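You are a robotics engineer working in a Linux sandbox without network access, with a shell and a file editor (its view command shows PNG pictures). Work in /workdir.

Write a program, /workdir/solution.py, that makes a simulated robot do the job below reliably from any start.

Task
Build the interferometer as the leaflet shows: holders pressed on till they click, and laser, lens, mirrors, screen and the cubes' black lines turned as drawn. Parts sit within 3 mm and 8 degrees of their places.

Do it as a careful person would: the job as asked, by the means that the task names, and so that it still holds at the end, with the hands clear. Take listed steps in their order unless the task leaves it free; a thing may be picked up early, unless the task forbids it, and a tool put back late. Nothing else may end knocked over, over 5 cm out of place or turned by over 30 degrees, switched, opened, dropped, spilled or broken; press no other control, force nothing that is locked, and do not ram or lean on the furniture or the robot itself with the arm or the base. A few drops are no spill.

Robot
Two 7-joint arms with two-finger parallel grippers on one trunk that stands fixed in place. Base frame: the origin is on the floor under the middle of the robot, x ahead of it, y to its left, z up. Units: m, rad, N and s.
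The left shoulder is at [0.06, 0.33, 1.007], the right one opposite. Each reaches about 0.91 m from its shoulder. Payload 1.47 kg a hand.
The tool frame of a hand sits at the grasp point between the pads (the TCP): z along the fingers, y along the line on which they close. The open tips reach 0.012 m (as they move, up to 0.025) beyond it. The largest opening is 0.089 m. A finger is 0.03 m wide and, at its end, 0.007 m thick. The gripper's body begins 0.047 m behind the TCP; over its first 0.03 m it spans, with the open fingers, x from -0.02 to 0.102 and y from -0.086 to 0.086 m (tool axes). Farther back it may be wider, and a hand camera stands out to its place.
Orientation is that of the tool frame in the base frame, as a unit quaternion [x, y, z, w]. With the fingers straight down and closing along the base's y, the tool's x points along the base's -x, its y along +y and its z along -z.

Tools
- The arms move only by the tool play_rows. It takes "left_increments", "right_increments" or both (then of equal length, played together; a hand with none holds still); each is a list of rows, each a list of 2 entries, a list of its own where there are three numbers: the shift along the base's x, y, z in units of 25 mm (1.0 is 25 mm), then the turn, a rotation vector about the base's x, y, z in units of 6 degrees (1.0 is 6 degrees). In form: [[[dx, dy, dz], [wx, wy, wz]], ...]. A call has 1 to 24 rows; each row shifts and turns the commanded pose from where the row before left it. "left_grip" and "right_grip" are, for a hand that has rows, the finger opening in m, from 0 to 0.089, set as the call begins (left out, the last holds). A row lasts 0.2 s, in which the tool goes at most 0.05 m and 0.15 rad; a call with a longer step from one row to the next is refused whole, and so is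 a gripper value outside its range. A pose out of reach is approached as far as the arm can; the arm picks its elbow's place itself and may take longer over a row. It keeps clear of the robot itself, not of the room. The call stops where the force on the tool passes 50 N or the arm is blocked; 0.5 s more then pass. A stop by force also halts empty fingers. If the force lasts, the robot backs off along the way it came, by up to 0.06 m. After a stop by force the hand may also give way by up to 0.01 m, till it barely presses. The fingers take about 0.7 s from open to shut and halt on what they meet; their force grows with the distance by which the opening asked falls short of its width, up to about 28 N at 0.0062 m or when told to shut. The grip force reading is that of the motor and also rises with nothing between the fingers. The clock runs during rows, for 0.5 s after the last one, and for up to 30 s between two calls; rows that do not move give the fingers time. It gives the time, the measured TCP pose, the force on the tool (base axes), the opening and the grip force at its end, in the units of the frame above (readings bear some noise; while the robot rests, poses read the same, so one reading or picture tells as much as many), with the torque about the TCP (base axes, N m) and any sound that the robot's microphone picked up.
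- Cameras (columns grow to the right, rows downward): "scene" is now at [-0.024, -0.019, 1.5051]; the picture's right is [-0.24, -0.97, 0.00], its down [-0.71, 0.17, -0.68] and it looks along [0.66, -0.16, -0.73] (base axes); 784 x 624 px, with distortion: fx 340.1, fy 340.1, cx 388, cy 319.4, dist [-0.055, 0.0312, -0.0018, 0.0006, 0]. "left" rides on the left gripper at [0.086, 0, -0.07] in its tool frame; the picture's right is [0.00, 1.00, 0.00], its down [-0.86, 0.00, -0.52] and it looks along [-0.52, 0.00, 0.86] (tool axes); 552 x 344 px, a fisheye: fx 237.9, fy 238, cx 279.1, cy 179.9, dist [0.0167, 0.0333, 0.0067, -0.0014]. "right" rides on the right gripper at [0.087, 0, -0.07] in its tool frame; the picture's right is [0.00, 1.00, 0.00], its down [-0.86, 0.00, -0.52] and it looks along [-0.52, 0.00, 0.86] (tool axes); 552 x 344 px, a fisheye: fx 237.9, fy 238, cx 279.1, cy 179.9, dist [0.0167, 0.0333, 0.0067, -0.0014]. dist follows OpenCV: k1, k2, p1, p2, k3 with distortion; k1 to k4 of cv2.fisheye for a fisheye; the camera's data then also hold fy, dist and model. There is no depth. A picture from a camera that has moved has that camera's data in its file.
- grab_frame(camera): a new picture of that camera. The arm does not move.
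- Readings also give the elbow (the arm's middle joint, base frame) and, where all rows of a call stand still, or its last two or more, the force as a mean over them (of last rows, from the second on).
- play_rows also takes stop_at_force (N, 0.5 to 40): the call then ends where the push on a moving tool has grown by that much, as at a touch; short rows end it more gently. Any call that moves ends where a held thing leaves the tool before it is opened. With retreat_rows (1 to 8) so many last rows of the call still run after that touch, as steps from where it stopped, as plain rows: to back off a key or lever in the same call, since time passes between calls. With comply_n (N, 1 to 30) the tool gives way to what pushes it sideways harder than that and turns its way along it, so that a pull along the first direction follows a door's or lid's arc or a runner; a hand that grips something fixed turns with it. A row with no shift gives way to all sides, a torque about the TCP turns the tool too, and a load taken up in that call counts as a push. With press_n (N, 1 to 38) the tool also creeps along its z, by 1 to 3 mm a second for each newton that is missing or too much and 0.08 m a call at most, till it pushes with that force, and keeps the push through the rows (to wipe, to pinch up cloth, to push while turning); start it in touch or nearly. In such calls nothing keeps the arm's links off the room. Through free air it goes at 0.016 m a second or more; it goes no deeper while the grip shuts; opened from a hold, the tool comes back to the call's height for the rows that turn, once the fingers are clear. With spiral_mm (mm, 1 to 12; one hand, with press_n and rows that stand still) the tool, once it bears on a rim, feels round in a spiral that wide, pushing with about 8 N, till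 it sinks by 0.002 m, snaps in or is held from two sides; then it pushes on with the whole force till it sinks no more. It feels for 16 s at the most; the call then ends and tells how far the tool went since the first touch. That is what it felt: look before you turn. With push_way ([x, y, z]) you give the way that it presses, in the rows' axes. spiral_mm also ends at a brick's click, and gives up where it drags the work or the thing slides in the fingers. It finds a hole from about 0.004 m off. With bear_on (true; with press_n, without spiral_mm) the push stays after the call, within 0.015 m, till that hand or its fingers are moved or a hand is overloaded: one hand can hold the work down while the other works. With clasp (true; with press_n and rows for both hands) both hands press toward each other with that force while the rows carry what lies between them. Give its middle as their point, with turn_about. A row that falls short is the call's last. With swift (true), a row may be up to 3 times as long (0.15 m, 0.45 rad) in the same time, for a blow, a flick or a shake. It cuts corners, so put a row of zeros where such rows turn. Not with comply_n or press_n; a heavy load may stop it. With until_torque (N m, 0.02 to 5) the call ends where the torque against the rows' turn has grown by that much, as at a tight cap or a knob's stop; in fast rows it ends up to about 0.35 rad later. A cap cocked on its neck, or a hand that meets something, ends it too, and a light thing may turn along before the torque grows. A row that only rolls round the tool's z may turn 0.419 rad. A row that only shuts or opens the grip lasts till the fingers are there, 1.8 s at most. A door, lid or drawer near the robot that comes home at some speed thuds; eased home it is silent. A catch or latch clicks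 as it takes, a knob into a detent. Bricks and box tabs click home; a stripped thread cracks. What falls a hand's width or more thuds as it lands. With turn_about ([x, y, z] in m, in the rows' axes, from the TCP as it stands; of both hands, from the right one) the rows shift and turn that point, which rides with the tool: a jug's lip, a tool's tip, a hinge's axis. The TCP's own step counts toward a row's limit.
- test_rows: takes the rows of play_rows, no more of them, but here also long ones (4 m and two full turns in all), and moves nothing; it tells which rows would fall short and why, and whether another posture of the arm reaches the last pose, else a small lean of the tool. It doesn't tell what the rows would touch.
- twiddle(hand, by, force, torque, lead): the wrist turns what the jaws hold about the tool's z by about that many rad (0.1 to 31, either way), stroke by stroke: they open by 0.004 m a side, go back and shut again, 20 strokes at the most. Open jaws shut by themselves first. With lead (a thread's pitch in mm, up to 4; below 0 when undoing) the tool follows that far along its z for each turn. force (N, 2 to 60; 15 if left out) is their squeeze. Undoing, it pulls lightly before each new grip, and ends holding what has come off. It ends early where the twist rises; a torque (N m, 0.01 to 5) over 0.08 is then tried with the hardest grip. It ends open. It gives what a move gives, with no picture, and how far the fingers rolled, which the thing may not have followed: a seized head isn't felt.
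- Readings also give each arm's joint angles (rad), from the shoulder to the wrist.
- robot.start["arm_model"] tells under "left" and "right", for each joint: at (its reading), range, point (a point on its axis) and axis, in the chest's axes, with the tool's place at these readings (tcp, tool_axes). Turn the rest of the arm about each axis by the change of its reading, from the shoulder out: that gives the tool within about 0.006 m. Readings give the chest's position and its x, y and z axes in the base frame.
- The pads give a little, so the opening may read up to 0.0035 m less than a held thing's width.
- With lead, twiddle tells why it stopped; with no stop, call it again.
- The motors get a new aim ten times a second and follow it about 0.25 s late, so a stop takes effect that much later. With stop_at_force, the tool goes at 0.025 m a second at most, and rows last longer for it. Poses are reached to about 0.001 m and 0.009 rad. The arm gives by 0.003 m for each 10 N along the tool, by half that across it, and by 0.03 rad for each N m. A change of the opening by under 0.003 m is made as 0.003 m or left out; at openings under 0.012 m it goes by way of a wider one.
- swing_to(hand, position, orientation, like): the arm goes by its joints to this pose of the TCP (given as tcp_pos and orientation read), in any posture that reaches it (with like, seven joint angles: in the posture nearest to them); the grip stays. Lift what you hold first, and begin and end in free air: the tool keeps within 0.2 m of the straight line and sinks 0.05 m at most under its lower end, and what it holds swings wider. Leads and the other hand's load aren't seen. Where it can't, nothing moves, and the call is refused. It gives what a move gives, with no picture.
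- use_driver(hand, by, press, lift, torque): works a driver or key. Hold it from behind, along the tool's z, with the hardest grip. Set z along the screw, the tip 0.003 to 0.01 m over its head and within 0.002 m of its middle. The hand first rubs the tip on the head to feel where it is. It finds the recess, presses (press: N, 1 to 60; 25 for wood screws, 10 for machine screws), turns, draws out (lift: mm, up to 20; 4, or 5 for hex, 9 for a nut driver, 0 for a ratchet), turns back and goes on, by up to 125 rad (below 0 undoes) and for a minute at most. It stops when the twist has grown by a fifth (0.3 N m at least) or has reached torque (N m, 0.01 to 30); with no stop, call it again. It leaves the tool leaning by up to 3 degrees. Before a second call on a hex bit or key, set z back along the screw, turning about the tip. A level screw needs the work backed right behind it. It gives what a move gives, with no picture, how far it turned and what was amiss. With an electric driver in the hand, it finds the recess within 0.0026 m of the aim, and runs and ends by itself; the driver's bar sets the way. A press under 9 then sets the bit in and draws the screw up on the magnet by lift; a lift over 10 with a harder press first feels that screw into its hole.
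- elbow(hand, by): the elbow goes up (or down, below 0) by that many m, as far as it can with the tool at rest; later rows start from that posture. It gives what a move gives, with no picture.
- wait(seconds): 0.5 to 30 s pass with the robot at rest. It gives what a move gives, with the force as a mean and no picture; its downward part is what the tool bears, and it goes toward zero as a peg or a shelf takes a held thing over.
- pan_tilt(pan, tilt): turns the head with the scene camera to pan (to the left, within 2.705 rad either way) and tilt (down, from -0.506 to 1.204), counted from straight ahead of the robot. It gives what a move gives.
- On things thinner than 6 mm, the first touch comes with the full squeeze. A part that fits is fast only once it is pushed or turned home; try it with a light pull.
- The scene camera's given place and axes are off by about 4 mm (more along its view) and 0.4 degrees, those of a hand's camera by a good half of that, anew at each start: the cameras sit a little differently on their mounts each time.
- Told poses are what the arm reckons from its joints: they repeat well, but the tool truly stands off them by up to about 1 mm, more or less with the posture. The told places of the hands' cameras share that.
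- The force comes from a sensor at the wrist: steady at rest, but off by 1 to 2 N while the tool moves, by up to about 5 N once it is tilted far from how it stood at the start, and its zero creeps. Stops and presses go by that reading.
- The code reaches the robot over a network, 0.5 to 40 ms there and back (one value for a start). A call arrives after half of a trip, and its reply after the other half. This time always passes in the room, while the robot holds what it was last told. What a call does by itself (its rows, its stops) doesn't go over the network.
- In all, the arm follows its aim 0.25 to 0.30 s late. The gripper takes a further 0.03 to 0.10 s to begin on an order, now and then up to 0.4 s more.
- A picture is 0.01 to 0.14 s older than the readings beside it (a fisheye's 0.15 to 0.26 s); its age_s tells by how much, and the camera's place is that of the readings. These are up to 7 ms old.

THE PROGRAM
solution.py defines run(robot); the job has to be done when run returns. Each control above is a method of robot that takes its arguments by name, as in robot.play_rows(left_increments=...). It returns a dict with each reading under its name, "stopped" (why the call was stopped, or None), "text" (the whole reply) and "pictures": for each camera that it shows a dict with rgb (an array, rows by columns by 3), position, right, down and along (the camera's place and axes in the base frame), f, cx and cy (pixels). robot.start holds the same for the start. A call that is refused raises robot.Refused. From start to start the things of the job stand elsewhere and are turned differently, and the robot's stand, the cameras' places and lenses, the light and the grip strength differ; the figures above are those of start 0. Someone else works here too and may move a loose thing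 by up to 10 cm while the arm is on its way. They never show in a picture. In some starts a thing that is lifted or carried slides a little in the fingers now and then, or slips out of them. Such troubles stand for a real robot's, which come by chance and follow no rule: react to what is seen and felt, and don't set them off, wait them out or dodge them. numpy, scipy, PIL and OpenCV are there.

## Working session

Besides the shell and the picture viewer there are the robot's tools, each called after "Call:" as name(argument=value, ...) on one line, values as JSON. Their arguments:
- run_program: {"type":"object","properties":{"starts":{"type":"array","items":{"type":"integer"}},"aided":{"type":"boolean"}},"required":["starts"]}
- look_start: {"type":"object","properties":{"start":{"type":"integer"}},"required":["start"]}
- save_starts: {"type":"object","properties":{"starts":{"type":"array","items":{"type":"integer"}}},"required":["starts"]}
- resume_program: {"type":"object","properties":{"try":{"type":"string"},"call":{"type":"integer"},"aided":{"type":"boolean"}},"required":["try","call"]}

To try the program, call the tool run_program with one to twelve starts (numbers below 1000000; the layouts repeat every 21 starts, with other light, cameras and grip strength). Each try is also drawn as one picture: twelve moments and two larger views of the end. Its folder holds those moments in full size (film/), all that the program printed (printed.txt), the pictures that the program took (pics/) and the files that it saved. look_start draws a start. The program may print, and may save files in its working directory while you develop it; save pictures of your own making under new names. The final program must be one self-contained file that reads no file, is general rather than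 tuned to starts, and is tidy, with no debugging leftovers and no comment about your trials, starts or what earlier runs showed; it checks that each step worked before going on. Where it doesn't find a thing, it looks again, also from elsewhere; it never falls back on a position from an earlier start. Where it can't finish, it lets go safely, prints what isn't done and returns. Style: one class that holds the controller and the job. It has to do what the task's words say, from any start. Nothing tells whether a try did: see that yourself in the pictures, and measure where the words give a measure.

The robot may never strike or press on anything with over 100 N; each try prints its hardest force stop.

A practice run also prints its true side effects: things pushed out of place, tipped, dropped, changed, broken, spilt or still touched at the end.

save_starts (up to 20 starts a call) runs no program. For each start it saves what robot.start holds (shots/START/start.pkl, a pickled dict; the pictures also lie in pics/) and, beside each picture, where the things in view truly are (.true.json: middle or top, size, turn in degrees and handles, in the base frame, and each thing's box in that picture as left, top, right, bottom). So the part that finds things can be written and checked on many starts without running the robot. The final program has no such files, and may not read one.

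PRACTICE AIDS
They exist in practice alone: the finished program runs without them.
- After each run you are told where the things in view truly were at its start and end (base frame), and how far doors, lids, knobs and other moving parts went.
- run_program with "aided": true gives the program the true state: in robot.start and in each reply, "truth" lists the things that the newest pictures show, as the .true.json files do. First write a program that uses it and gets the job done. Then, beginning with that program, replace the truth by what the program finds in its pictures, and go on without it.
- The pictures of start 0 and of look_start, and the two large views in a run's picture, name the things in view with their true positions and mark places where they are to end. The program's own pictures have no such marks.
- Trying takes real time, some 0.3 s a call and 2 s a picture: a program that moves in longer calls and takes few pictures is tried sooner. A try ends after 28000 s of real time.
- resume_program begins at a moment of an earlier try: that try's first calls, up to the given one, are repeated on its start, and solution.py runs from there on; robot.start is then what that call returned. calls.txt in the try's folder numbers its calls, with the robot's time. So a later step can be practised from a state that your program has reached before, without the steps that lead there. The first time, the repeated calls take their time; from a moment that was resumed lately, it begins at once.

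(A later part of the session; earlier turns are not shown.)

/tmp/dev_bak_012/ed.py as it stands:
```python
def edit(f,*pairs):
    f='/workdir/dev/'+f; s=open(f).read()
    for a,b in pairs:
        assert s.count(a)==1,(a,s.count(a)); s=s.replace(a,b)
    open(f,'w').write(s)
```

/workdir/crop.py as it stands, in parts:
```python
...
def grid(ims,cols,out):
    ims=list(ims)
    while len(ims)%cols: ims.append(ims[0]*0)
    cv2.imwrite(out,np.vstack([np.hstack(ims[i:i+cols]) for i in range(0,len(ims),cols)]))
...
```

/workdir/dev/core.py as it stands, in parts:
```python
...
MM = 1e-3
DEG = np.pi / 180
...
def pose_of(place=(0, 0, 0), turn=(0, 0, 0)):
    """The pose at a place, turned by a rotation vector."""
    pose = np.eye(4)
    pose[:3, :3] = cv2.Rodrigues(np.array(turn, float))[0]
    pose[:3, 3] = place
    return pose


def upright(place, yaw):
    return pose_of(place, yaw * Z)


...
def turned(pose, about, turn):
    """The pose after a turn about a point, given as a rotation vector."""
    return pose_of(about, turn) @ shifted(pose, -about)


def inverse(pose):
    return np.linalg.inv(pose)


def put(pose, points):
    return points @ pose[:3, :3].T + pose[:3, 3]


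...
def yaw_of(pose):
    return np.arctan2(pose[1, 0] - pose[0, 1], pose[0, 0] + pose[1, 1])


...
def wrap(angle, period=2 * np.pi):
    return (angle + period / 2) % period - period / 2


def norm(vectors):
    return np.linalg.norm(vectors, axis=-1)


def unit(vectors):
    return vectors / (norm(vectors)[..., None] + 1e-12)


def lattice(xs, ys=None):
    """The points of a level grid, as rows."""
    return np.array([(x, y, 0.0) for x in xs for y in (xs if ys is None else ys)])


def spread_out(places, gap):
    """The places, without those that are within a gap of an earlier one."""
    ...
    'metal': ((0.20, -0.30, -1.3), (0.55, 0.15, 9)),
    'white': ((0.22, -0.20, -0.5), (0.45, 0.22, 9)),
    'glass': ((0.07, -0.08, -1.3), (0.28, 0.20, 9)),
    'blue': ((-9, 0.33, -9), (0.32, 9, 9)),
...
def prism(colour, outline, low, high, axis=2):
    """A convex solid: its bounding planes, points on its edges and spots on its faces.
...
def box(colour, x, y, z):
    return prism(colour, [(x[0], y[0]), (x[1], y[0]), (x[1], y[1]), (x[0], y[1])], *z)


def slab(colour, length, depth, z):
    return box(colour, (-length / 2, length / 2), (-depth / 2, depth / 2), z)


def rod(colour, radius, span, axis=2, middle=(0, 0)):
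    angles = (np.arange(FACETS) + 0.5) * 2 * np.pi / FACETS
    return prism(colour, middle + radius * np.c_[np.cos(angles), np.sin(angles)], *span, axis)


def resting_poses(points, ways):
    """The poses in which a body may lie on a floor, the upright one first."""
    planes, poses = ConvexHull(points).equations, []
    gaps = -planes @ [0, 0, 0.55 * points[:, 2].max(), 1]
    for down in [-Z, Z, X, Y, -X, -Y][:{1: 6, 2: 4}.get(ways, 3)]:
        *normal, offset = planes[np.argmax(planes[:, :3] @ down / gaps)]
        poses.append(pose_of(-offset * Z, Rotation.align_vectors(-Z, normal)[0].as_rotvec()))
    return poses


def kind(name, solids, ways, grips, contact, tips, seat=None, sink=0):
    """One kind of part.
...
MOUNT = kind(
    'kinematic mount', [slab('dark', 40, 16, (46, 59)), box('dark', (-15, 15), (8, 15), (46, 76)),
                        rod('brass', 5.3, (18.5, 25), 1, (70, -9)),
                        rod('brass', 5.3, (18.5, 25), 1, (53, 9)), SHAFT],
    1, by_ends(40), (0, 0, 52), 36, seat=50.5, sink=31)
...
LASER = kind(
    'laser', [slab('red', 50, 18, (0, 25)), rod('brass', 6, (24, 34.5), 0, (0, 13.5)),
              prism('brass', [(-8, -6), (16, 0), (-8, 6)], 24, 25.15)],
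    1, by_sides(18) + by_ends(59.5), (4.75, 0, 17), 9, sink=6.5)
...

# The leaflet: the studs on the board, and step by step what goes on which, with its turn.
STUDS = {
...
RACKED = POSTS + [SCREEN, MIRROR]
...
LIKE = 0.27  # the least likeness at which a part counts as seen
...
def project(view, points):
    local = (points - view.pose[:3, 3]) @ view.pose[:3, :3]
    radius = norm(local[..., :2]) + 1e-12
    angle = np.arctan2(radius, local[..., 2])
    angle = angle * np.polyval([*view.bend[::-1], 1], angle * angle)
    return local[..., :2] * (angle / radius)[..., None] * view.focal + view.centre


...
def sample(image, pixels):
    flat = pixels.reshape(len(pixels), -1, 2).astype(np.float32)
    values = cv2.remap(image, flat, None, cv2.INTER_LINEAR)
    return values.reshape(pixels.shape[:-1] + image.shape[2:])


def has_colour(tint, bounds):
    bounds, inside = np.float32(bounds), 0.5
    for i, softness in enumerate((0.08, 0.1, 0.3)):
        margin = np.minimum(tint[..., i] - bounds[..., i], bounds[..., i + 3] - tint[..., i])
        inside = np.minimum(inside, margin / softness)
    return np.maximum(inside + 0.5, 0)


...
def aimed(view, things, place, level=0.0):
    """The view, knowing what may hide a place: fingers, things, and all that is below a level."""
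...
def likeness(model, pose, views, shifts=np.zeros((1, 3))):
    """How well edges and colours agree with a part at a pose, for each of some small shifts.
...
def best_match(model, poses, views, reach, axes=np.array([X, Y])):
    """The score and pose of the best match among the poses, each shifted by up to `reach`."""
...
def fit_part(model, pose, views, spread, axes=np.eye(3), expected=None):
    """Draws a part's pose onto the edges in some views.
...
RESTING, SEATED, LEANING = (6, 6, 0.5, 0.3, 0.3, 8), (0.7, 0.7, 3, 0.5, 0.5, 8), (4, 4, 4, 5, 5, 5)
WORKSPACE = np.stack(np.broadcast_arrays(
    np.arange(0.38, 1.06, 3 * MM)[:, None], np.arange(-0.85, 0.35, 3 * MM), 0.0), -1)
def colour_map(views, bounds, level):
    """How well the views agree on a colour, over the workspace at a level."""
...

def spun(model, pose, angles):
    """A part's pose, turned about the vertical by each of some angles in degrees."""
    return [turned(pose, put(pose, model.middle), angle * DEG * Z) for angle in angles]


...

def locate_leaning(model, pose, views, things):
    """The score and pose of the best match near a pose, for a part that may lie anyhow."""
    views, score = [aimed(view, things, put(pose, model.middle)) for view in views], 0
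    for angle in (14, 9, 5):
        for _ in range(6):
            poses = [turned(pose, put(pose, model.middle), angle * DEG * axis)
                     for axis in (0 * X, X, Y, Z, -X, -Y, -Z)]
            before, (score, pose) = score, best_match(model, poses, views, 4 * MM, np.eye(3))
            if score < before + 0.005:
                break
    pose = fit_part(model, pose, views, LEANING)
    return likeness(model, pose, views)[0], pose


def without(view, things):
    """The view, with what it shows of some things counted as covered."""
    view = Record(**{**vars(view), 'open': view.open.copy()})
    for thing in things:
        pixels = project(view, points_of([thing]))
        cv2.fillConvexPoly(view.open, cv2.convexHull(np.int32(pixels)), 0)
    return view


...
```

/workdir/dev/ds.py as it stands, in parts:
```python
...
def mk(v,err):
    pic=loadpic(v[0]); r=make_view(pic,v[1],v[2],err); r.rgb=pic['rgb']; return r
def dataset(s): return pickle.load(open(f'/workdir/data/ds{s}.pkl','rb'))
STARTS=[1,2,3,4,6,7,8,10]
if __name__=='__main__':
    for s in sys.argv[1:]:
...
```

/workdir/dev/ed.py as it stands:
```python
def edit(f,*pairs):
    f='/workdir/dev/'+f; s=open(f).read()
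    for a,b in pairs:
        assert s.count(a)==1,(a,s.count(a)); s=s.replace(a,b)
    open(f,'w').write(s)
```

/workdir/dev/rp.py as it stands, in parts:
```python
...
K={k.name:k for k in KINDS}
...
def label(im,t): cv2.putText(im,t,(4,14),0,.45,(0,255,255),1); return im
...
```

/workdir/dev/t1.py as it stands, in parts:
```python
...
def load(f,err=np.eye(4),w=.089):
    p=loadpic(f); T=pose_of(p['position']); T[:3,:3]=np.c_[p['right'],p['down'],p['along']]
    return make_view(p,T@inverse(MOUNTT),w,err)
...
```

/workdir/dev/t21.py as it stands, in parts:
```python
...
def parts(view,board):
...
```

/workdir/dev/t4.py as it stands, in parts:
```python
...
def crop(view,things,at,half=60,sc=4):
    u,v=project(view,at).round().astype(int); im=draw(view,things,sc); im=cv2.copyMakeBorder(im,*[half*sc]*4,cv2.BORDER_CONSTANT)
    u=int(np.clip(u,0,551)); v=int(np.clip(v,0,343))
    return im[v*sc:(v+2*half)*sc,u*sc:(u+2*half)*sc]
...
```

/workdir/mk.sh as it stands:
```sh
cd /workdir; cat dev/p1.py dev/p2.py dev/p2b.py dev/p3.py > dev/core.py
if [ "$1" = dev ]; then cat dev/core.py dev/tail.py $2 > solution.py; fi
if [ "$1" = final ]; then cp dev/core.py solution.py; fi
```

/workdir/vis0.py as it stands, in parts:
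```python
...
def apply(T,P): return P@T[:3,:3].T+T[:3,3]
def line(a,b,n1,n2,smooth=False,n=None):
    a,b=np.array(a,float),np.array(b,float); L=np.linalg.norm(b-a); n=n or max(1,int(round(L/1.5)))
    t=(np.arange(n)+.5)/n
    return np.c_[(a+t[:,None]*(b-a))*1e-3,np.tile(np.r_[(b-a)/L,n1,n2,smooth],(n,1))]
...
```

View /workdir/v/a.png

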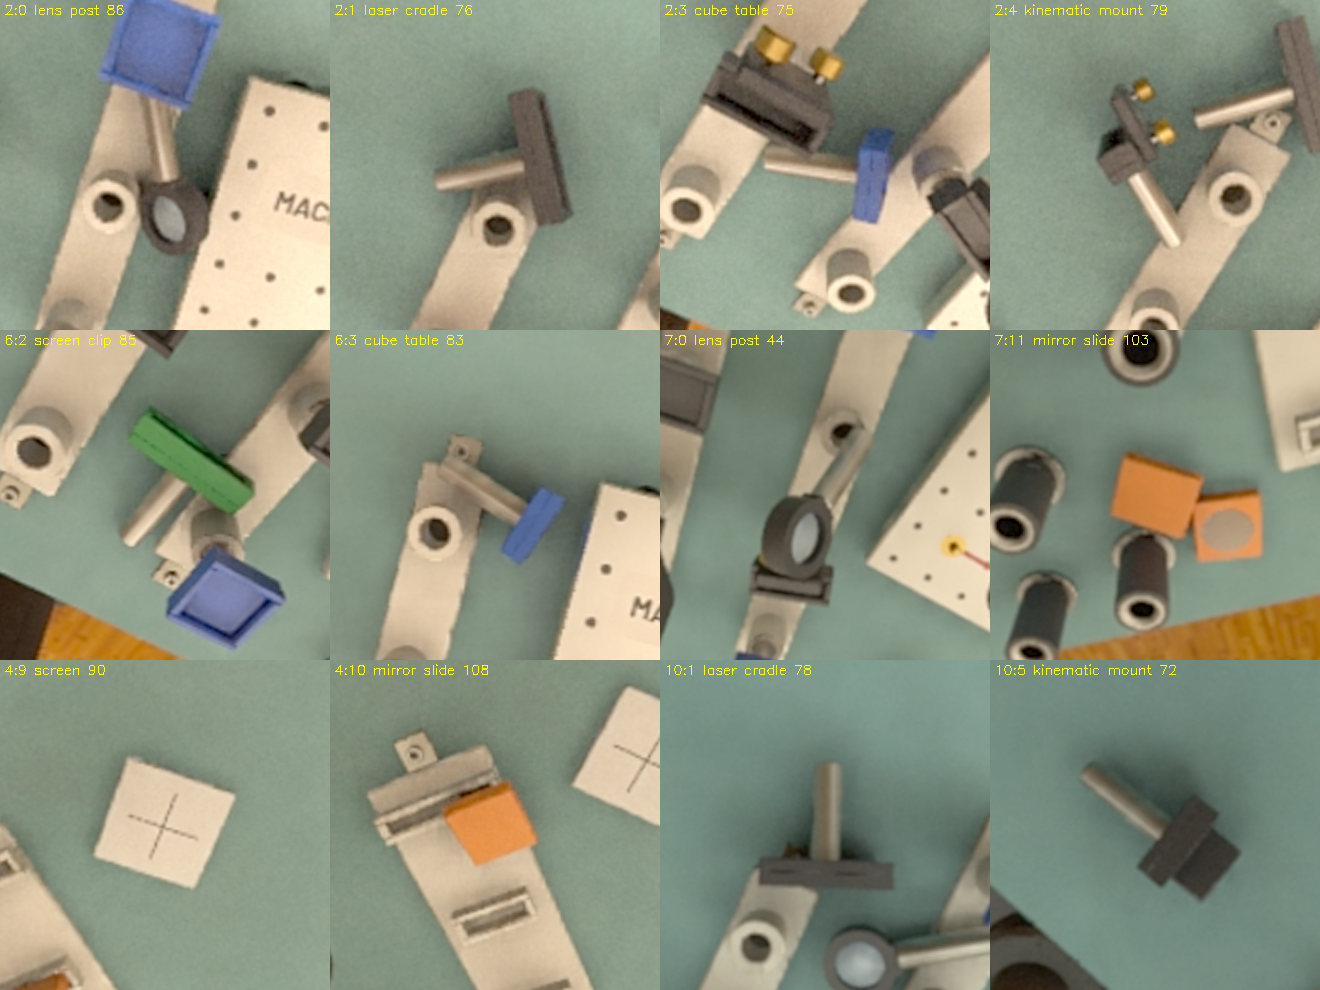

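```bash
cd /workdir/dev && cat > t32.py <<'E'
from ds import *
def shape(solids): return kind('x',solids,2,[],(0,0,0),0)
TUBE=shape([rod('white',11,(5,30)),slab('white',30,40,(0,5))])
SLOTM=shape([slab('white',38,14,(5,13)),slab('white',60,40,(0,5))])
SLOTS=shape([slab('white',56,11,(5,17)),slab('white',60,40,(0,5))])
ims=[]
for s,i,j,name,k in [(2,1,4,'laser cradle',0),(2,1,3,'laser cradle',0),(6,3,4,'cube table',None),(4,10,4,'screen',0),(4,10,3,'screen',0),(4,11,4,'mirror slide',None)]:
    D=dataset(s); d=D['drops'][i]; v=mk(d['views'][j],D['err'])
    P=min([p for n,p in D['parts'] if n==name],key=lambda p:norm(p[:3,3]-d['true'][:3])); 
    yaw=yaw_of([p for n,p in D['parts'] if n=='laser cradle'][0]); P=upright((*P[:2,3],D['level']),yaw)
    m={'screen':SLOTS,'mirror slide':SLOTM}.get(name,TUBE)
    ims.append(crop(v,P[:3,3]+.012*Z,.048,420,[(m,P,(255,0,255))]))
grid(ims,3)
for s in STARTS:
    D=dataset(s); print([(n[:2]+n[-2:],round(wrap(yaw_of(p),np.pi/2)/DEG,1)) for n,p in D['parts'] if K[n] in RACKED])
E
python3 t32.py
```

```text
[('cule', np.float64(6.2)), ('cule', np.float64(5.4)), ('scip', np.float64(6.3)), ('mide', np.float64(5.8)), ('mide', np.float64(5.7)), ('lale', np.float64(5.9)), ('kint', np.float64(4.8)), ('kint', np.float64(5.2)), ('lest', np.float64(5.7)), ('scen', np.float64(5.6))]
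[('cule', np.float64(-4.2)), ('cule', np.float64(-4.1)), ('scip', np.float64(-3.9)), ('mide', np.float64(-4.7)), ('mide', np.float64(-4.6)), ('lale', np.float64(-4.0)), ('kint', np.float64(-4.4)), ('kint', np.float64(-4.2)), ('lest', np.float64(-4.2)), ('scen', np.float64(-4.4))]
[('cule', np.float64(4.8)), ('cule', np.float64(5.1)), ('scip', np.float64(6.4)), ('mide', np.float64(4.9)), ('mide', np.float64(2.2)), ('lale', np.float64(5.1)), ('kint', np.float64(4.8)), ('kint', np.float64(5.1)), ('lest', np.float64(5.6)), ('scen', np.float64(4.6))]
[('cule', np.float64(-3.3)), ('cule', np.float64(-2.8)), ('scip', np.float64(-2.9)), ('mide', np.float64(-3.9)), ('mide', np.float64(-4.7)), ('lale', np.float64(-2.7)), ('kint', np.float64(-3.8)), ('kint', np.float64(-4.2)), ('lest', np.float64(-2.3)), ('scen', np.float64(-3.6))]
[('cule', np.float64(2.3)), ('cule', np.float64(2.7)), ('scip', np.float64(3.0)), ('mide', np.float64(-0.0)), ('mide', np.float64(2.7)), ('lale', np.float64(2.5)), ('kint', np.float64(1.7)), ('kint', np.float64(2.5)), ('lest', np.float64(2.9)), ('scen', np.float64(2.5))]
[('cule', np.float64(5.4)), ('cule', np.float64(5.0)), ('scip', np.float64(6.8)), ('mide', np.float64(3.4)), ('mide', np.float64(4.7)), ('lale', np.float64(5.5)), ('kint', np.float64(5.2)), ('kint', np.float64(4.4)), ('lest', np.float64(5.5)), ('scen', np.float64(5.1))]
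[('cule', np.float64(0.3)), ('cule', np.float64(1.2)), ('scip', np.float64(1.4)), ('mide', np.float64(0.3)), ('mide', np.float64(-0.7)), ('lale', np.float64(0.9)), ('kint', np.float64(0.1)), ('kint', np.float64(0.1)), ('lest', np.float64(1.1)), ('scen', np.float64(0.7))]
[('cule', np.float64(-4.9)), ('cule', np.float64(-4.0)), ('scip', np.float64(-3.6)), ('mide', np.float64(-5.1)), ('mide', np.float64(-4.0)), ('lale', np.float64(-4.8)), ('kint', np.float64(-5.1)), ('kint', np.float64(-4.2)), ('lest', np.float64(-4.8)), ('scen', np.float64(-4.7))]
```

View /workdir/v/a.png

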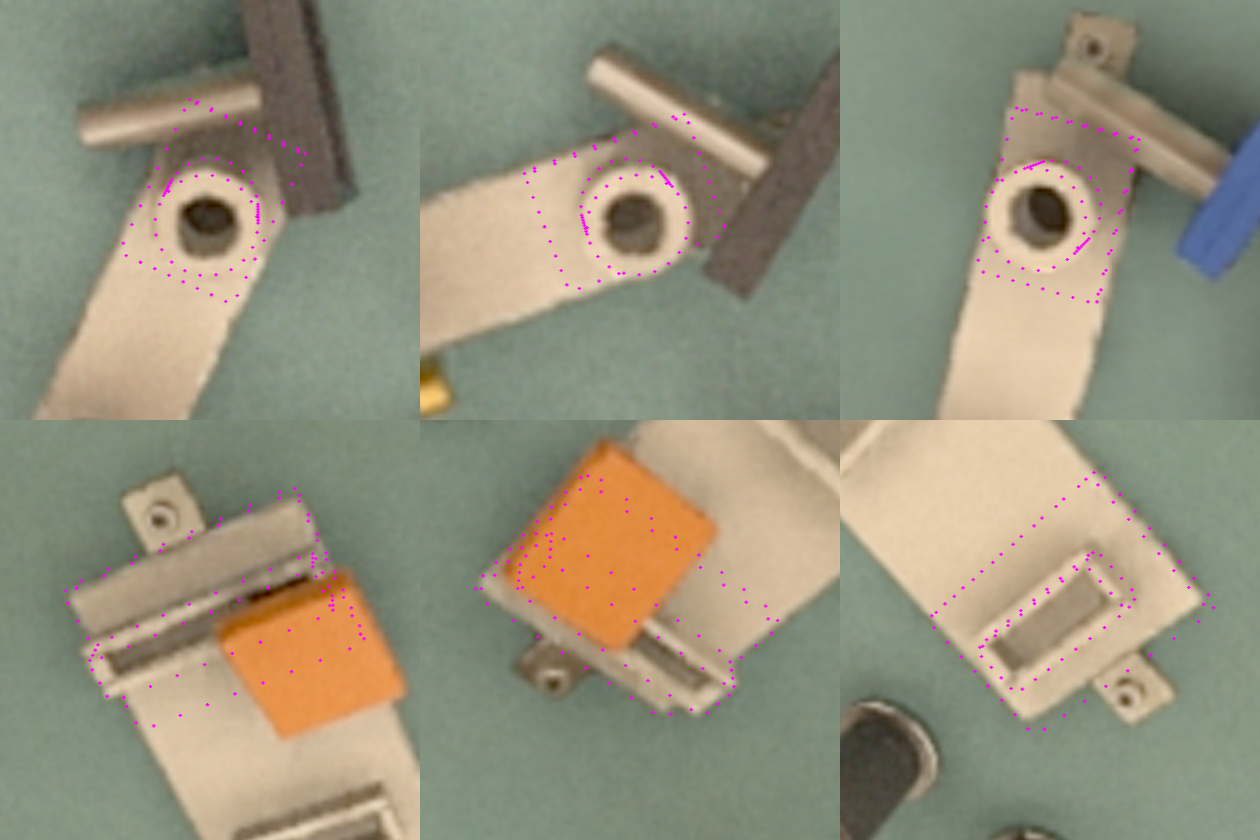

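```bash
cd /workdir/dev && python3 - <<'E'
from ed import edit
edit('p2.py',
('''def locate_leaning(model, pose, views, things):
    """The score and pose of the best match near a pose, for a part that may lie anyhow."""
    views, score = [aimed(view, things, put(pose, model.middle)) for view in views], 0
    for angle in (14, 9, 5):
        for _ in range(6):
            poses = [turned(pose, put(pose, model.middle), angle * DEG * axis)
                     for axis in (0 * X, X, Y, Z, -X, -Y, -Z)]
            before, (score, pose) = score, best_match(model, poses, views, 4 * MM, np.eye(3))
            if score < before + 0.005:
                break
    pose = fit_part(model, pose, views, LEANING)
    return likeness(model, pose, views)[0], pose
''','''def rough_likeness(model, places, turns, views, blur):
    """The likeness for many places of a part's middle and turns of it, whatever may hide it."""
    def mean(which, values, weights):
        return (np.bincount(which, values * weights, len(places))
                / (np.bincount(which, weights, len(places)) + 1e-6))

    def pixels_of(which, points):
        arms = np.einsum('nij,nj->ni', matrices[which], points - model.middle)
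        return project(view, places[which] + arms)

    def values_at(image, pixels):
        columns, rows = np.clip(pixels + 0.5, 0, np.array(image.shape[1::-1]) - 1).astype(int).T
        return image[rows, columns]

    edges, spots, matrices, total = model.edges[::3], model.spots[::2], turns.as_matrix(), 0
    for view in views:
        sight = unit(turns.inv().apply(view.pose[:3, 3] - places))
        one, other = sight @ edges[:, 6:9].T > 0, sight @ edges[:, 9:12].T > 0
        which, shown = np.nonzero(np.where(edges[:, 12] > 0, one != other, one | other))
        pixels = pixels_of(which, edges[shown, :3])
        run = pixels_of(which, edges[shown, :3] + edges[shown, 3:6]) - pixels
        (x, y), grain = unit(run).T, values_at(cv2.GaussianBlur(view.grain, (0, 0), blur), pixels)
        edge = mean(which, (y * y - x * x) * grain[:, 0] - 2 * x * y * grain[:, 1], norm(run))
        areas = sight @ spots[:, 3:6].T * spots[:, 6]
        which, shown = np.nonzero(areas > 0)
        colour = has_colour(values_at(view.tint, pixels_of(which, spots[shown, :3])), spots[shown, 7:])
        total += np.sqrt(np.maximum(edge, 0.01)) * mean(which, colour, np.sqrt(areas[areas > 0]))
    return total


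def locate_anyhow(model, peaks, views, things, chance):
    """The score and pose of the best match near some places, for a part that may lie anyhow.

    Of many guesses, the better ones are varied and compared again, ever more finely.
    """
    count = 8000
    rests = Rotation.from_matrix(np.array(model.rests)[chance.choice(len(model.rests), count), :3, :3])
    leans = chance.normal(size=(count, 3)) * chance.choice([0, 10, 30], (count, 1)) * DEG
    turns = Rotation.from_rotvec(chance.uniform(0, 2 * np.pi, (count, 1)) * Z)
    places, turns = chance.choice(peaks, count), turns * Rotation.from_rotvec(leans) * rests
    scores = rough_likeness(model, places, turns, views, 4)
    for count, blur in ((300, 3.5), (150, 3), (80, 2.5), (60, 2), (40, 1.5), (40, 1), (30, 0.7)):
        best = np.repeat(np.argsort(-scores)[:count], 24)
        change = chance.normal(size=(len(best), 6)) * blur
        change[::24] = 0
        places = places[best] + change[:, :3] * MM
        turns = Rotation.from_rotvec(change[:, 3:] * 2.5 * DEG) * turns[best]
        scores = rough_likeness(model, places, turns, views, blur)
        best = scores.reshape(count, 24).argmax(1) + 24 * np.arange(count)
        places, turns, scores = places[best], turns[best], scores[best]
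    matches = []
    for place, turn in zip(places, turns.as_rotvec()):
        sights = [aimed(view, things, place) for view in views]
        pose = fit_part(model, pose_of(place, turn) @ pose_of(-model.middle), sights, LEANING)
        matches.append((likeness(model, pose, sights)[0], pose))
    return max(matches, key=lambda match: match[0])
'''))
E
cd ..; sh mk.sh; cd dev; cat > t33.py <<'E'
from ds import *
import core
def centre(m,P): return put(P,np.array({MOUNT.name:(0,.0085,0),LASER.name:(.005,0,0)}.get(m.name,(0,0,0)))+m.height/2*Z)
def peaks3(model,views,place,level,radius):
    pts=(lattice(np.arange(-radius,radius,.003))+[*place[:2],level]+np.arange(.004,.075,.006)[:,None,None]*Z)
    m=np.mean([has_colour(sample(v.tint,project(v,pts)),model.colour)*sample(v.open,project(v,pts)) for v in views],0)
    return pts[m>0.8*m.max()]
if __name__=='__main__':
  out={}
  for s in map(int,sys.argv[1:]):
    D=dataset(s); parts=[Record(kind=K[n],pose=p) for n,p in D['parts']]; line=[]
    for i,d in enumerate(D['drops']):
        m=K[d['kind']]; own=min([p for p in parts if p.kind is m and not hasattr(p,'fell')],key=lambda p:norm((p.pose[:3,3]-d['place'])[:2])); parts=[p for p in parts if p is not own]
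        if not d['true']: continue
        V=[mk(v,D['err']) for v in d['views'][3:]]; c=np.array(d['true'][:3]); t=time.time()
        pk=peaks3(m,[without(v,parts) for v in V],c,D['level'],.05)
        sc,P=locate_anyhow(m,pk,V,parts,np.random.default_rng(0)); parts.append(Record(kind=m,pose=P,fell=1))
        e=norm(centre(m,P)-c)/MM; tilt=np.degrees(np.arccos(np.clip(P[2,2],-1,1)))
        line.append('%d%s %.2f e%.0f t%.0f/%.0f'%(i,m.name[:2]+m.name[-2:],sc,e,tilt,d['true'][4])); out[i]=(sc,P)
    print(s,'%.0fs'%(time.time()-t),' | '.join(line),flush=True); pickle.dump(out,open(f'/workdir/data/fit{s}.pkl','wb')); out={}
E
export OMP_NUM_THREADS=1 OPENBLAS_NUM_THREADS=1; time (python3 t33.py 1 2 3 4 & python3 t33.py 6 7 8 10; wait)
```

```text
6 2s 0lest 0.59 e1 t88/91 | 1lale 0.57 e3 t82/82 | 2scip 0.66 e2 t84/85 | 3cule 0.69 e1 t84/83 | 4cule 0.56 e45 t1/180 | 5kint 0.53 e1 t71/72 | 6kint 0.61 e2 t89/90 | 9laer 0.65 e2 t92/90 | 10scen 0.56 e59 t84/94 | 11mide 0.73 e2 t88/90 | 12mide 0.40 e6 t76/90
7 2s 0lest 0.53 e10 t34/44 | 1lale 0.59 e2 t81/82 | 2scip 0.62 e1 t89/90 | 3cule 0.60 e2 t77/77 | 5kint 0.64 e1 t71/72 | 8laer 0.68 e1 t0/0 | 9scen 0.89 e1 t90/90 | 10mide 0.46 e1 t83/90 | 11mide 0.77 e1 t73/103
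8 2s 0lest 0.54 e5 t73/85 | 1lale 0.58 e2 t81/82 | 2scip 0.60 e2 t87/88 | 3cule 0.70 e2 t77/77 | 4cule 0.67 e1 t76/77 | 5kint 0.54 e1 t72/73 | 6kint 0.61 e0 t90/90 | 9laer 0.64 e1 t179/180 | 10scen 0.84 e1 t90/90 | 11mide 0.68 e1 t88/90 | 12mide 0.60 e1 t91/90
10 2s 0lest 0.65 e4 t90/96 | 1lale 0.69 e2 t78/78 | 2scip 0.65 e1 t92/92 | 3cule 0.63 e3 t80/77 | 4cule 0.66 e1 t77/79 | 5kint 0.56 e0 t69/72 | 6kint 0.58 e1 t85/86 | 7bebe 0.64 e1 t92/90 | 8bebe 0.66 e1 t90/180 | 9laer 0.65 e0 t88/90 | 10scen 0.82 e1 t90/90 | 11mide 0.65 e1 t1/0 | 12mide 0.43 e3 t93/90Traceback (most recent call last):
  File "/workdir/dev/t33.py", line 17, in <module>
    sc,P=locate_anyhow(m,pk,V,parts,np.random.default_rng(0)); parts.append(Record(kind=m,pose=P,fell=1))
         ~~~~~~~~~~~~~^^^^^^^^^^^^^^^^^^^^^^^^^^^^^^^^^^^^^^^
  File "/workdir/dev/core.py", line 728, in locate_anyhow
    places, turns = chance.choice(peaks, count), turns * Rotation.from_rotvec(leans) * rests
                    ~~~~~~~~~~~~~^^^^^^^^^^^^^^
  File "numpy/random/_generator.pyx", line 869, in numpy.random._generator.Generator.choice
ValueError: a cannot be empty unless no samples are taken

real	2m0.162s
user	2m10.355s
sys	0m2.312s
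```

```bash
cd /workdir/dev && cat > t34.py <<'E'
from ds import *
ims=[]
for a in sys.argv[1:]:
    s,i,*js=map(int,a.split(':')); D=dataset(s); d=D['drops'][i]
    try: sc,P=pickle.load(open(f'/workdir/data/fit{s}.pkl','rb'))[i]; dr=[(K[d['kind']],P,(255,0,255))]
    except Exception: sc,dr=0,[]
    for j in js or (3,6):
        v=mk(d['views'][j],D['err']); ims.append(label(crop(v,np.array(d['true'][:3]),.05,280,dr if j!=6 else []),'%s %.2f'%(a,sc)))
grid(ims,4)
E
python3 t34.py 6:10 6:12 7:10 10:12 8:0 10:8 7:9:6 8:10:6 10:10:6 1:10:6
```

```text
(no output)
```

View /workdir/v/a.png

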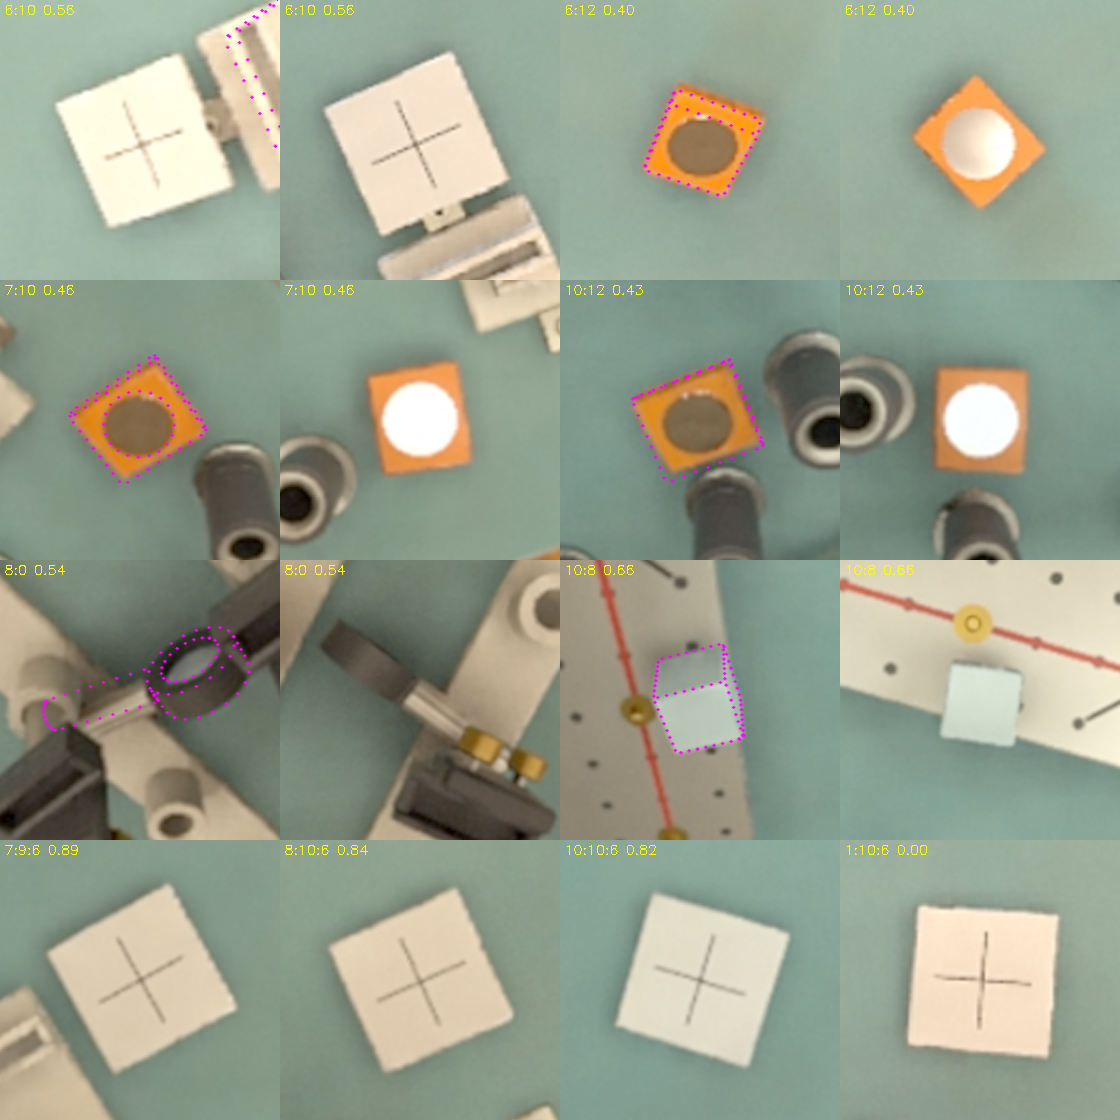

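```bash
cd /workdir/dev && cat > t35.py <<'E'
from ds import *
rows={}
for s in STARTS:
    D=dataset(s)
    for i,d in enumerate(D['drops']):
        if d['true'] and d['kind'] in('mirror slide','screen') and abs(d['true'][4]-90)<6 and d['true'][2]<.746:
            c=np.array(d['true'][:3])+.004*Z+(.008*X+.004*Y if d['kind']=='screen' else 0)
            T=np.array([sample(v.tint,project(v,c[None]))[0] for v in [mk(v,D['err']) for v in d['views'][3:]]])
            print(s,i,d['kind'][:3],*[np.array2string(t,precision=2,floatmode='fixed') for t in T])
E
python3 t35.py
```

```text
1 10 scr [ 0.33 -0.03  0.58] [ 0.35 -0.03  0.45] [ 0.36 -0.03  0.46] [ 0.34 -0.03  0.52]
1 12 mir [ 0.56 -0.36 -0.55] [0.18 0.16 0.69] [0.18 0.11 0.71] [ 0.27 -0.03  0.50]
2 8 mir [ 0.98 -2.51 -0.81] [ 0.83 -0.73 -0.05] [ 0.75 -0.58 -0.02] [ 0.87 -0.82 -0.14]
3 10 scr [ 0.35 -0.04  0.35] [ 0.36 -0.02  0.35] [ 0.36 -0.03  0.40] [ 0.36 -0.04  0.32]
4 9 scr [ 0.34 -0.01  0.48] [ 0.34 -0.01  0.49] [ 0.33 -0.01  0.54] [ 0.35 -0.01  0.50]
4 11 mir [ 1.03 -2.24 -0.71] [ 0.93 -0.91 -0.11] [ 0.87 -0.59  0.03] [ 0.95 -0.88 -0.15]
6 10 scr [ 0.22 -0.01  0.50] [ 0.34 -0.01  0.52] [ 0.29 -0.01  0.49] [0.34 0.00 0.51]
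6 11 mir [ 0.97 -2.28 -0.71] [ 0.79 -0.85 -0.08] [ 0.81 -0.69 -0.04] [ 0.92 -0.89 -0.16]
6 12 mir [ 0.57 -0.37 -0.67] [0.21 0.16 0.71] [0.21 0.16 0.69] [ 0.30 -0.02  0.53]
7 9 scr [ 0.34 -0.02  0.63] [ 0.35 -0.03  0.51] [ 0.34 -0.04  0.53] [ 0.35 -0.03  0.52]
7 10 mir [ 0.55 -0.34 -0.58] [ 0.46 -0.11 -0.01] [ 0.38 -0.04  0.46] [0.22 0.19 0.85]
8 10 scr [ 0.34 -0.03  0.52] [ 0.37 -0.03  0.42] [ 0.35 -0.02  0.50] [ 0.36 -0.03  0.48]
10 10 scr [ 0.36 -0.05  0.26] [ 0.36 -0.04  0.28] [ 0.36 -0.04  0.34] [ 0.36 -0.05  0.32]
10 12 mir [ 0.57 -0.34 -0.67] [ 0.46 -0.10 -0.09] [ 0.52 -0.19 -0.09] [0.29 0.13 0.85]
```

```bash
cd /workdir/dev && python3 - <<'E'
from ed import edit
import re
s=open('p1.py').read()
a=s.index('def resting_poses'); b=s.index("# The leaflet: the studs")
s=s[:a]+'''def shape(solids):
    edges = np.vstack([solid.edges for solid in solids])
    return Record(edges=edges, spots=np.vstack([solid.spots for solid in solids]),
                  corners=np.vstack([solid.corners for solid in solids]),
                  planes=np.array([solid.planes for solid in solids]), height=edges[:, 2].max())


def resting_poses(points, downs):
    """The poses in which a body lies on a floor, with each of some directions roughly down."""
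    planes, poses = ConvexHull(points).equations, []
    gaps = -planes @ [0, 0, 0.55 * points[:, 2].max(), 1]
    for down in downs:
        *normal, offset = planes[np.argmax(planes[:, :3] @ down / gaps)]
        poses.append(pose_of(-offset * Z, Rotation.align_vectors(-Z, normal)[0].as_rotvec()))
    return poses


def kind(name, solids, ways, grips, contact, tips, sides, seat=None, sink=0):
    """One kind of part.

    ways: how many turns about z look alike (0: round). grips: (heading of the hand in degrees,
    width) for each way to take it upright. contact: the point to have between the pads then. tips:
    the lowest that the fingers may reach. sides: what may point down once it has fallen over. seat:
    the height at which it bears the next part. sink: how deep it goes into what bears it.
    The first solid is its body, by whose colour it is found. Its handles are all the places where
    it can be pinched: poses with y along the closing line, each with the width there.
    """
    model, body = shape(solids), solids[0].edges[:, 2]
    middle = np.array([contact[0] * MM, 0, (body.min() + body.max()) / 2])
    grips = [(heading * DEG, width * MM) for heading, width in grips]
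    handles = [(upright(middle, heading), width) for heading, width in grips]
    if model.height < 0.07:
        handles += [(pose_of(model.height / 2 * Z, way * DEG * X), model.height) for way in (90, -90)]
    if any(solid is SHAFT for solid in solids):
        handles += [(upright(0.03 * Z, way * DEG), 12.6 * MM) for way in range(0, 360, 30)]
    return Record(
        **vars(model), name=name, ways=ways, colour=solids[0].spots[0, 7:], grips=grips,
        handles=handles, contact=np.array(contact) * MM, middle=middle, tips=tips * MM,
        seat=seat and seat * MM, sink=sink * MM, rests=resting_poses(model.corners, [-Z, *sides]))


def by_ends(width):
    return [(90, width), (270, width)]


def by_sides(width):
    return [(0, width), (180, width)]


SHAFT = rod('metal', 6.3, (0, 48))
HOLDER = kind(
    'holder', [rod('black', 12.5, (3, 43)), rod('metal', 15.5, (0, 4.5)),
               rod('metal', 9.6, (42, 43.15)), rod('black', 6.3, (42, 43.3))],
    0, [(heading, 25) for heading in range(0, 360, 15)], (0, 0, 25), 7, [X, Z], seat=12, sink=7.5)
LENS = kind(
    'lens post', [rod('dark', 16.75, (-6, 6), 1, (64, 0)), SHAFT,
                  rod('glass', 11, (-6.15, 6.15), 1, (64, 0))],
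    2, by_ends(33.5), (0, 0, 64), 48, [Y, -Y, X], sink=31)
CRADLE = kind(
    'laser cradle', [slab('dark', 58, 26, (46, 57)), SHAFT],
    2, by_ends(58) + by_sides(26), (0, 0, 51), 36, [Y, -Y, X, Z], seat=50.5, sink=31)
CLIP = kind(
    'screen clip', [slab('green', 58, 13, (46, 60.5)), SHAFT],
    2, by_ends(58), (0, 0, 53), 36, [Y, -Y, Z], seat=50.5, sink=31)
MOUNT = kind(
    'kinematic mount', [slab('dark', 40, 16, (46, 59)), box('dark', (-15, 15), (8, 15), (46, 76)),
                        rod('brass', 5.3, (18.5, 25), 1, (70, -9)),
                        rod('brass', 5.3, (18.5, 25), 1, (53, 9)), SHAFT],
    1, by_ends(40), (0, 0, 52), 36, [Y, -Y, X, -X], seat=50.5, sink=31)
STAGE = kind(
    'cube table', [slab('blue', 33, 33, (46, 56)), SHAFT],
    4, by_ends(33) + by_sides(33), (0, 0, 51), 36, [Y, -Y, X, -X, Z], seat=50.5, sink=31)
CUBE = kind(
    'beam splitter cube',
    [slab('glass', 24.6, 24.6, (0, 25)),
     prism('dark', [(-10.7, -12.3), (12.3, 10.7), (10.7, 12.3), (-12.3, -10.7)], 24, 25.15)],
    2, by_ends(25) + by_sides(25), (0, 0, 17), 8.5, [Y, -Y, X, -X, Z], sink=5.5)
LASER = kind(
    'laser', [slab('red', 50, 18, (0, 25)), rod('brass', 6, (24, 34.5), 0, (0, 13.5)),
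              prism('brass', [(-8, -6), (16, 0), (-8, 6)], 24, 25.15)],
    1, by_sides(18) + by_ends(59.5), (4.75, 0, 17), 9, [Y, -Y, -X, Z], sink=6.5)
SCREEN = kind(
    'screen', [slab('white', 50, 5, (0, 50)), slab('white', 34, 5.2, (24.8, 25.2)),
               slab('white', 0.4, 5.2, (8, 42))],
    2, by_ends(50), (0, 0, 32), 15, [Y, -Y], sink=10)
MIRROR = kind(
    'mirror slide', [slab('orange', 32, 8, (0, 36.5)), rod('mirror', 12.5, (-4.15, -3), 1, (18, 0))],
    1, by_ends(32), (0, -7, 24), 12, [Y, -Y, X, -X], sink=8.5)

# The racks' places, each with its piece of the plate, in the frame of the part that stands there.
POST_SOCKET = shape([slab('white', 30, 82, (-5, 0)), rod('white', 12.5, (0, 23))])
SLIDE_SOCKET = shape([slab('white', 56, 66, (-5, 0)), slab('white', 39, 15, (0, 8.5))])
SCREEN_SOCKET = shape([slab('white', 56, 66, (-5, 0)), slab('white', 58, 12, (0, 11))])

'''+s[b:]
open('p1.py','w').write(s)
edit('p1.py',("""    'white': ((0.22, -0.20, -0.5), (0.45, 0.22, 9)),
""","""    'white': ((0.20, -0.20, -0.5), (0.45, 0.22, 9)),
    'mirror': ((0.10, -0.45, -9), (0.62, 0.30, 9)),
"""))
s=open('p2.py').read()
a=s.index('def locate_anyhow'); b=s.index('def without')
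s=s[:a]+'''def locate_anyhow(model, places, floor, views, things, chance):
    """The score and pose of the best match near some places, for a part that may lie anyhow.

    Of many guesses, the better ones are varied and compared again, ever more finely.
    """
    def over_floor(places, turns):
        depths = (turns.as_matrix()[:, 2] @ (model.middle - model.corners).T).max(1)
        return np.c_[places[:, :2], np.maximum(places[:, 2], floor + depths - MM)]

    def fitted(pose):
        sights = [aimed(view, things, put(pose, model.middle)) for view in views]
        pose = fit_part(model, pose, sights, LEANING)
        return likeness(model, pose, sights)[0], pose

    count = 6000
    rests = Rotation.from_matrix(chance.choice(model.rests, count)[:, :3, :3])
    leans = chance.normal(size=(count, 3)) * chance.choice([0, 10, 30], (count, 1)) * DEG
    spins = chance.uniform(0, 2 * np.pi, (count, 1)) * Z
    turns = Rotation.from_rotvec(spins) * Rotation.from_rotvec(leans) * rests
    places = over_floor(chance.choice(places, count), turns)
    scores = rough_likeness(model, places, turns, views, 4)
    for count, blur in ((240, 3.5), (120, 3), (80, 2.5), (60, 2), (40, 1.5), (30, 1), (20, 0.7)):
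        best = np.repeat(np.argsort(-scores)[:count], 24)
        change = chance.normal(size=(len(best), 6)) * blur
        change[::24] = 0
        turns = Rotation.from_rotvec(change[:, 3:] * 2.5 * DEG) * turns[best]
        places = over_floor(places[best] + change[:, :3] * MM, turns)
        scores = rough_likeness(model, places, turns, views, blur)
        best = scores.reshape(count, 24).argmax(1) + 24 * np.arange(count)
        places, turns, scores = places[best], turns[best], scores[best]
    centre = pose_of(model.middle)
    poses = [pose_of(*guess) @ inverse(centre) for guess in zip(places, turns.as_rotvec())]
    score, pose = best_of(map(fitted, poses))
    if score < LIKE:
        return score, pose
    flips = [pose @ centre @ pose_of(turn=turn) @ inverse(centre) for turn in QUARTER_TURNS]
    sights = [aimed(view, things, put(pose, model.middle)) for view in views]
    flips.sort(key=lambda flip: -likeness(model, flip, sights)[0])
    return best_of(map(fitted, flips[:6]))


def best_of(matches):
    return max(matches, key=lambda match: match[0], default=(0, None))


'''+s[b:]
s=s.replace('''def spun(model, pose, angles):''','''def colour_clouds(views, bounds, floor):
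    """The places over a floor that lie amid a patch of a colour in all views, the clearest first."""
    levels = floor + np.arange(4, 110, 8) * MM
    match = np.array([cv2.GaussianBlur(colour_map(views, bounds, z), (0, 0), 3) for z in levels])
    amid = match > np.maximum(0.15, 0.88 * maximum_filter(match.max(0), 11))
    return (WORKSPACE + levels[:, None, None, None] * Z)[amid][np.argsort(-match[amid])]


def spun(model, pose, angles):''')
s=s.replace('''WORKSPACE = np.stack''','''QUARTER_TURNS = Rotation.create_group('O').as_rotvec()
WORKSPACE = np.stack''')
open('p2.py','w').write(s)
E
cd ..; sh mk.sh; cd dev; cat > t33.py <<'E'
from ds import *
import core
def centre(m,P): return put(P,np.array({MOUNT.name:(0,.0085,0),LASER.name:(.005,0,0)}.get(m.name,(0,0,0)))+m.height/2*Z)
def sockets(D):
    y=yaw_of(D['board'])
    return [Record(kind={'screen':SCREEN_SOCKET,'mirror slide':SLIDE_SOCKET}.get(n,POST_SOCKET),pose=upright(p[:3,3],y+wrap(yaw_of(p)-y,np.pi/2))) for n,p in D['parts'] if K[n] in RACKED]
if __name__=='__main__':
  out={}; wide=sys.argv[1]=='w'
  for s in map(int,sys.argv[2:]):
    D=dataset(s); parts=[Record(kind=K[n],pose=p) for n,p in D['parts']]; line=[]; S=sockets(D); t=time.time()
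    if wide: fits=pickle.load(open(f'/workdir/data/fit{s}.pkl','rb'))
    for i,d in enumerate(D['drops']):
        m=K[d['kind']]; own=min([p for p in parts if p.kind is m and not hasattr(p,'fell')],key=lambda p:norm((p.pose[:3,3]-d['place'])[:2])); parts=[p for p in parts if p is not own]
        if not d['true']: continue
        V=[mk(v,D['err']) for v in d['views'][3:]]; c=np.array(d['true'][:3])
        pk=colour_clouds([without(v,parts) for v in V],m.colour,D['level']); pk=pk[norm((pk-c)[:,:2])<(.17 if wide else .045)]
        pk=pk[[cv2.pointPolygonTest(D['bench'],tuple(map(float,p[:2])),True)>0 for p in pk]]
        R=[locate_anyhow(m,pk[norm(pk-p)<.04],D['level'],V,parts+S,np.random.default_rng(0)) for p in spread_out(pk,.04)[:6]]
        if wide:
            line.append('%d%s n%d '%(i,m.name[:2]+m.name[-2:],len(spread_out(pk,.04)))+' '.join(('%.2f'%sc)[1:]+('*' if norm(centre(m,P)-c)<.012 else '') for sc,P in R))
            if i in fits: parts.append(Record(kind=m,pose=fits[i][1],fell=1))
            continue
        sc,P=best_of(R)
        if P is None: line.append('%d NONE'%i); continue
        parts.append(Record(kind=m,pose=P,fell=1))
        e=norm(centre(m,P)-c)/MM; tilt=np.degrees(np.arccos(np.clip(P[2,2],-1,1)))
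        line.append('%d%s %s'%(i,m.name[:2]+m.name[-2:],('%.2f'%sc)[1:])+(' e%.0f t%.0f/%.0f'%(e,tilt,d['true'][4]) if e>2.5 or abs(tilt-d['true'][4])>3 else '')); out[i]=(sc,P)
    print(s,'%.0fs'%(time.time()-t),'|'.join(line),flush=True)
    if not wide: pickle.dump(out,open(f'/workdir/data/fit{s}.pkl','wb')); out={}
E
export OMP_NUM_THREADS=1 OPENBLAS_NUM_THREADS=1; time (python3 t33.py c 1 2 3 4 & python3 t33.py c 6 7 8 10; wait)
```

```text
Traceback (most recent call last):
Traceback (most recent call last):
  File "/workdir/dev/t33.py", line 10, in <module>
    D=dataset(s); parts=[Record(kind=K[n],pose=p) for n,p in D['parts']]; line=[]; S=sockets(D); t=time.time()
                                                                                     ~~~~~~~^^^
  File "/workdir/dev/t33.py", line 6, in sockets
    return [Record(kind={'screen':SCREEN_SOCKET,'mirror slide':SLIDE_SOCKET}.get(n,POST_SOCKET),pose=upright(p[:3,3],y+wrap(yaw_of(p)-y,np.pi/2))) for n,p in D['parts'] if K[n] in RACKED]
                                                                                                                                                                            ^^^^^^^^^^^^^^
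  File "/workdir/dev/t33.py", line 10, in <module>
    D=dataset(s); parts=[Record(kind=K[n],pose=p) for n,p in D['parts']]; line=[]; S=sockets(D); t=time.time()
                                                                                     ~~~~~~~^^^
  File "/workdir/dev/t33.py", line 6, in sockets
    return [Record(kind={'screen':SCREEN_SOCKET,'mirror slide':SLIDE_SOCKET}.get(n,POST_SOCKET),pose=upright(p[:3,3],y+wrap(yaw_of(p)-y,np.pi/2))) for n,p in D['parts'] if K[n] in RACKED]
                                                                                                                                                                            ^^^^^^^^^^^^^^
ValueError: operands could not be broadcast together with shapes (440,13) (276,13) 
ValueError: operands could not be broadcast together with shapes (440,13) (276,13) 

real	0m0.495s
user	0m0.720s
sys	0m0.107s
```

```bash
cd /workdir/dev && python3 - <<'E'
from ed import edit
edit('p1.py',("        **vars(model), name=name, ways","        name=name, **vars(model), ways"))
E
cd ..; sh mk.sh; cd dev; export OMP_NUM_THREADS=1 OPENBLAS_NUM_THREADS=1; time (python3 t33.py c 1 2 3 4 & python3 t33.py c 6 7 8 10; wait)
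```

```text
1 38s 0lest .56 e1 t87/91|1lale .58 e4 t72/82|2scip .65 e2 t81/85|3cule .68 e3 t79/77|4cule .69|5 NONE|6kint .53|9laer .63|10scen .74|11mide .75 e1 t101/82|12mide .79
6 45s 0lest .60 e34 t87/91|1lale .56 e3 t82/82|2scip .66|3cule .69|4cule .56 e45 t2/180|5kint .53|6kint .61|9laer .65|10scen .67|11mide .73|12mide .79
2 36s 0lest .46 e3 t79/86|1lale .56|2scip .57 e1 t87/90|3cule .62|4kint .44|5bebe .74 e1 t178/90|6laer .60|7scen .70 e0 t94/87|8mide .79|9mide .75 e0 t100/81
7 37s 0lest .59 e7 t31/44|1lale .59|2scip .61|3cule .59|5kint .64|8laer .68|9scen .76 e2 t86/90|10mide .77|11mide .75 e1 t77/103
3 46s 0lest .56 e35 t85/91|1lale .58 e43 t115/82|2scip .63|3cule .62|4cule .56|5kint .39 e8 t90/90|6kint .59 e3 t91/92|9laer .68|10scen .72 e1 t96/90|11mide .57 e3 t179/0|12mide .65 e2 t2/90
8 46s 0lest .53 e2 t81/85|1lale .58|2scip .60|3cule .69|4cule .67|5kint .54|6kint .61|9laer .65|10scen .73 e4 t96/90|11mide .67 e3 t92/90|12mide .60
4 49s 0lest .47 e4 t84/91|1lale .59 e5 t82/82|2scip .65|3cule .56|4cule .68|5kint .41|6kint .56|7bebe .67 e1 t179/90|8laer .57|9scen .72 e3 t97/90|10mide .74 e2 t68/108|11mide .75
10 54s 0lest .66 e2 t93/96|1lale .69|2scip .66|3cule .62|4cule .65|5kint .56|6kint .58|7bebe .68 e1 t179/90|8bebe .71|9laer .65|10scen .72 e2 t95/90|11mide .68|12mide .75
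real	3m3.122s
user	5m44.366s
sys	0m2.723s
```

```bash
cd /workdir/dev && python3 t34.py 6:0:3:4 3:1:3:4 6:4:3:4 3:5:3:4 2:5:3:4:5:6 4:7:3:4:5 4:5:4 3:11:3:4 3:12:3:4
```

```text
(no output)
```

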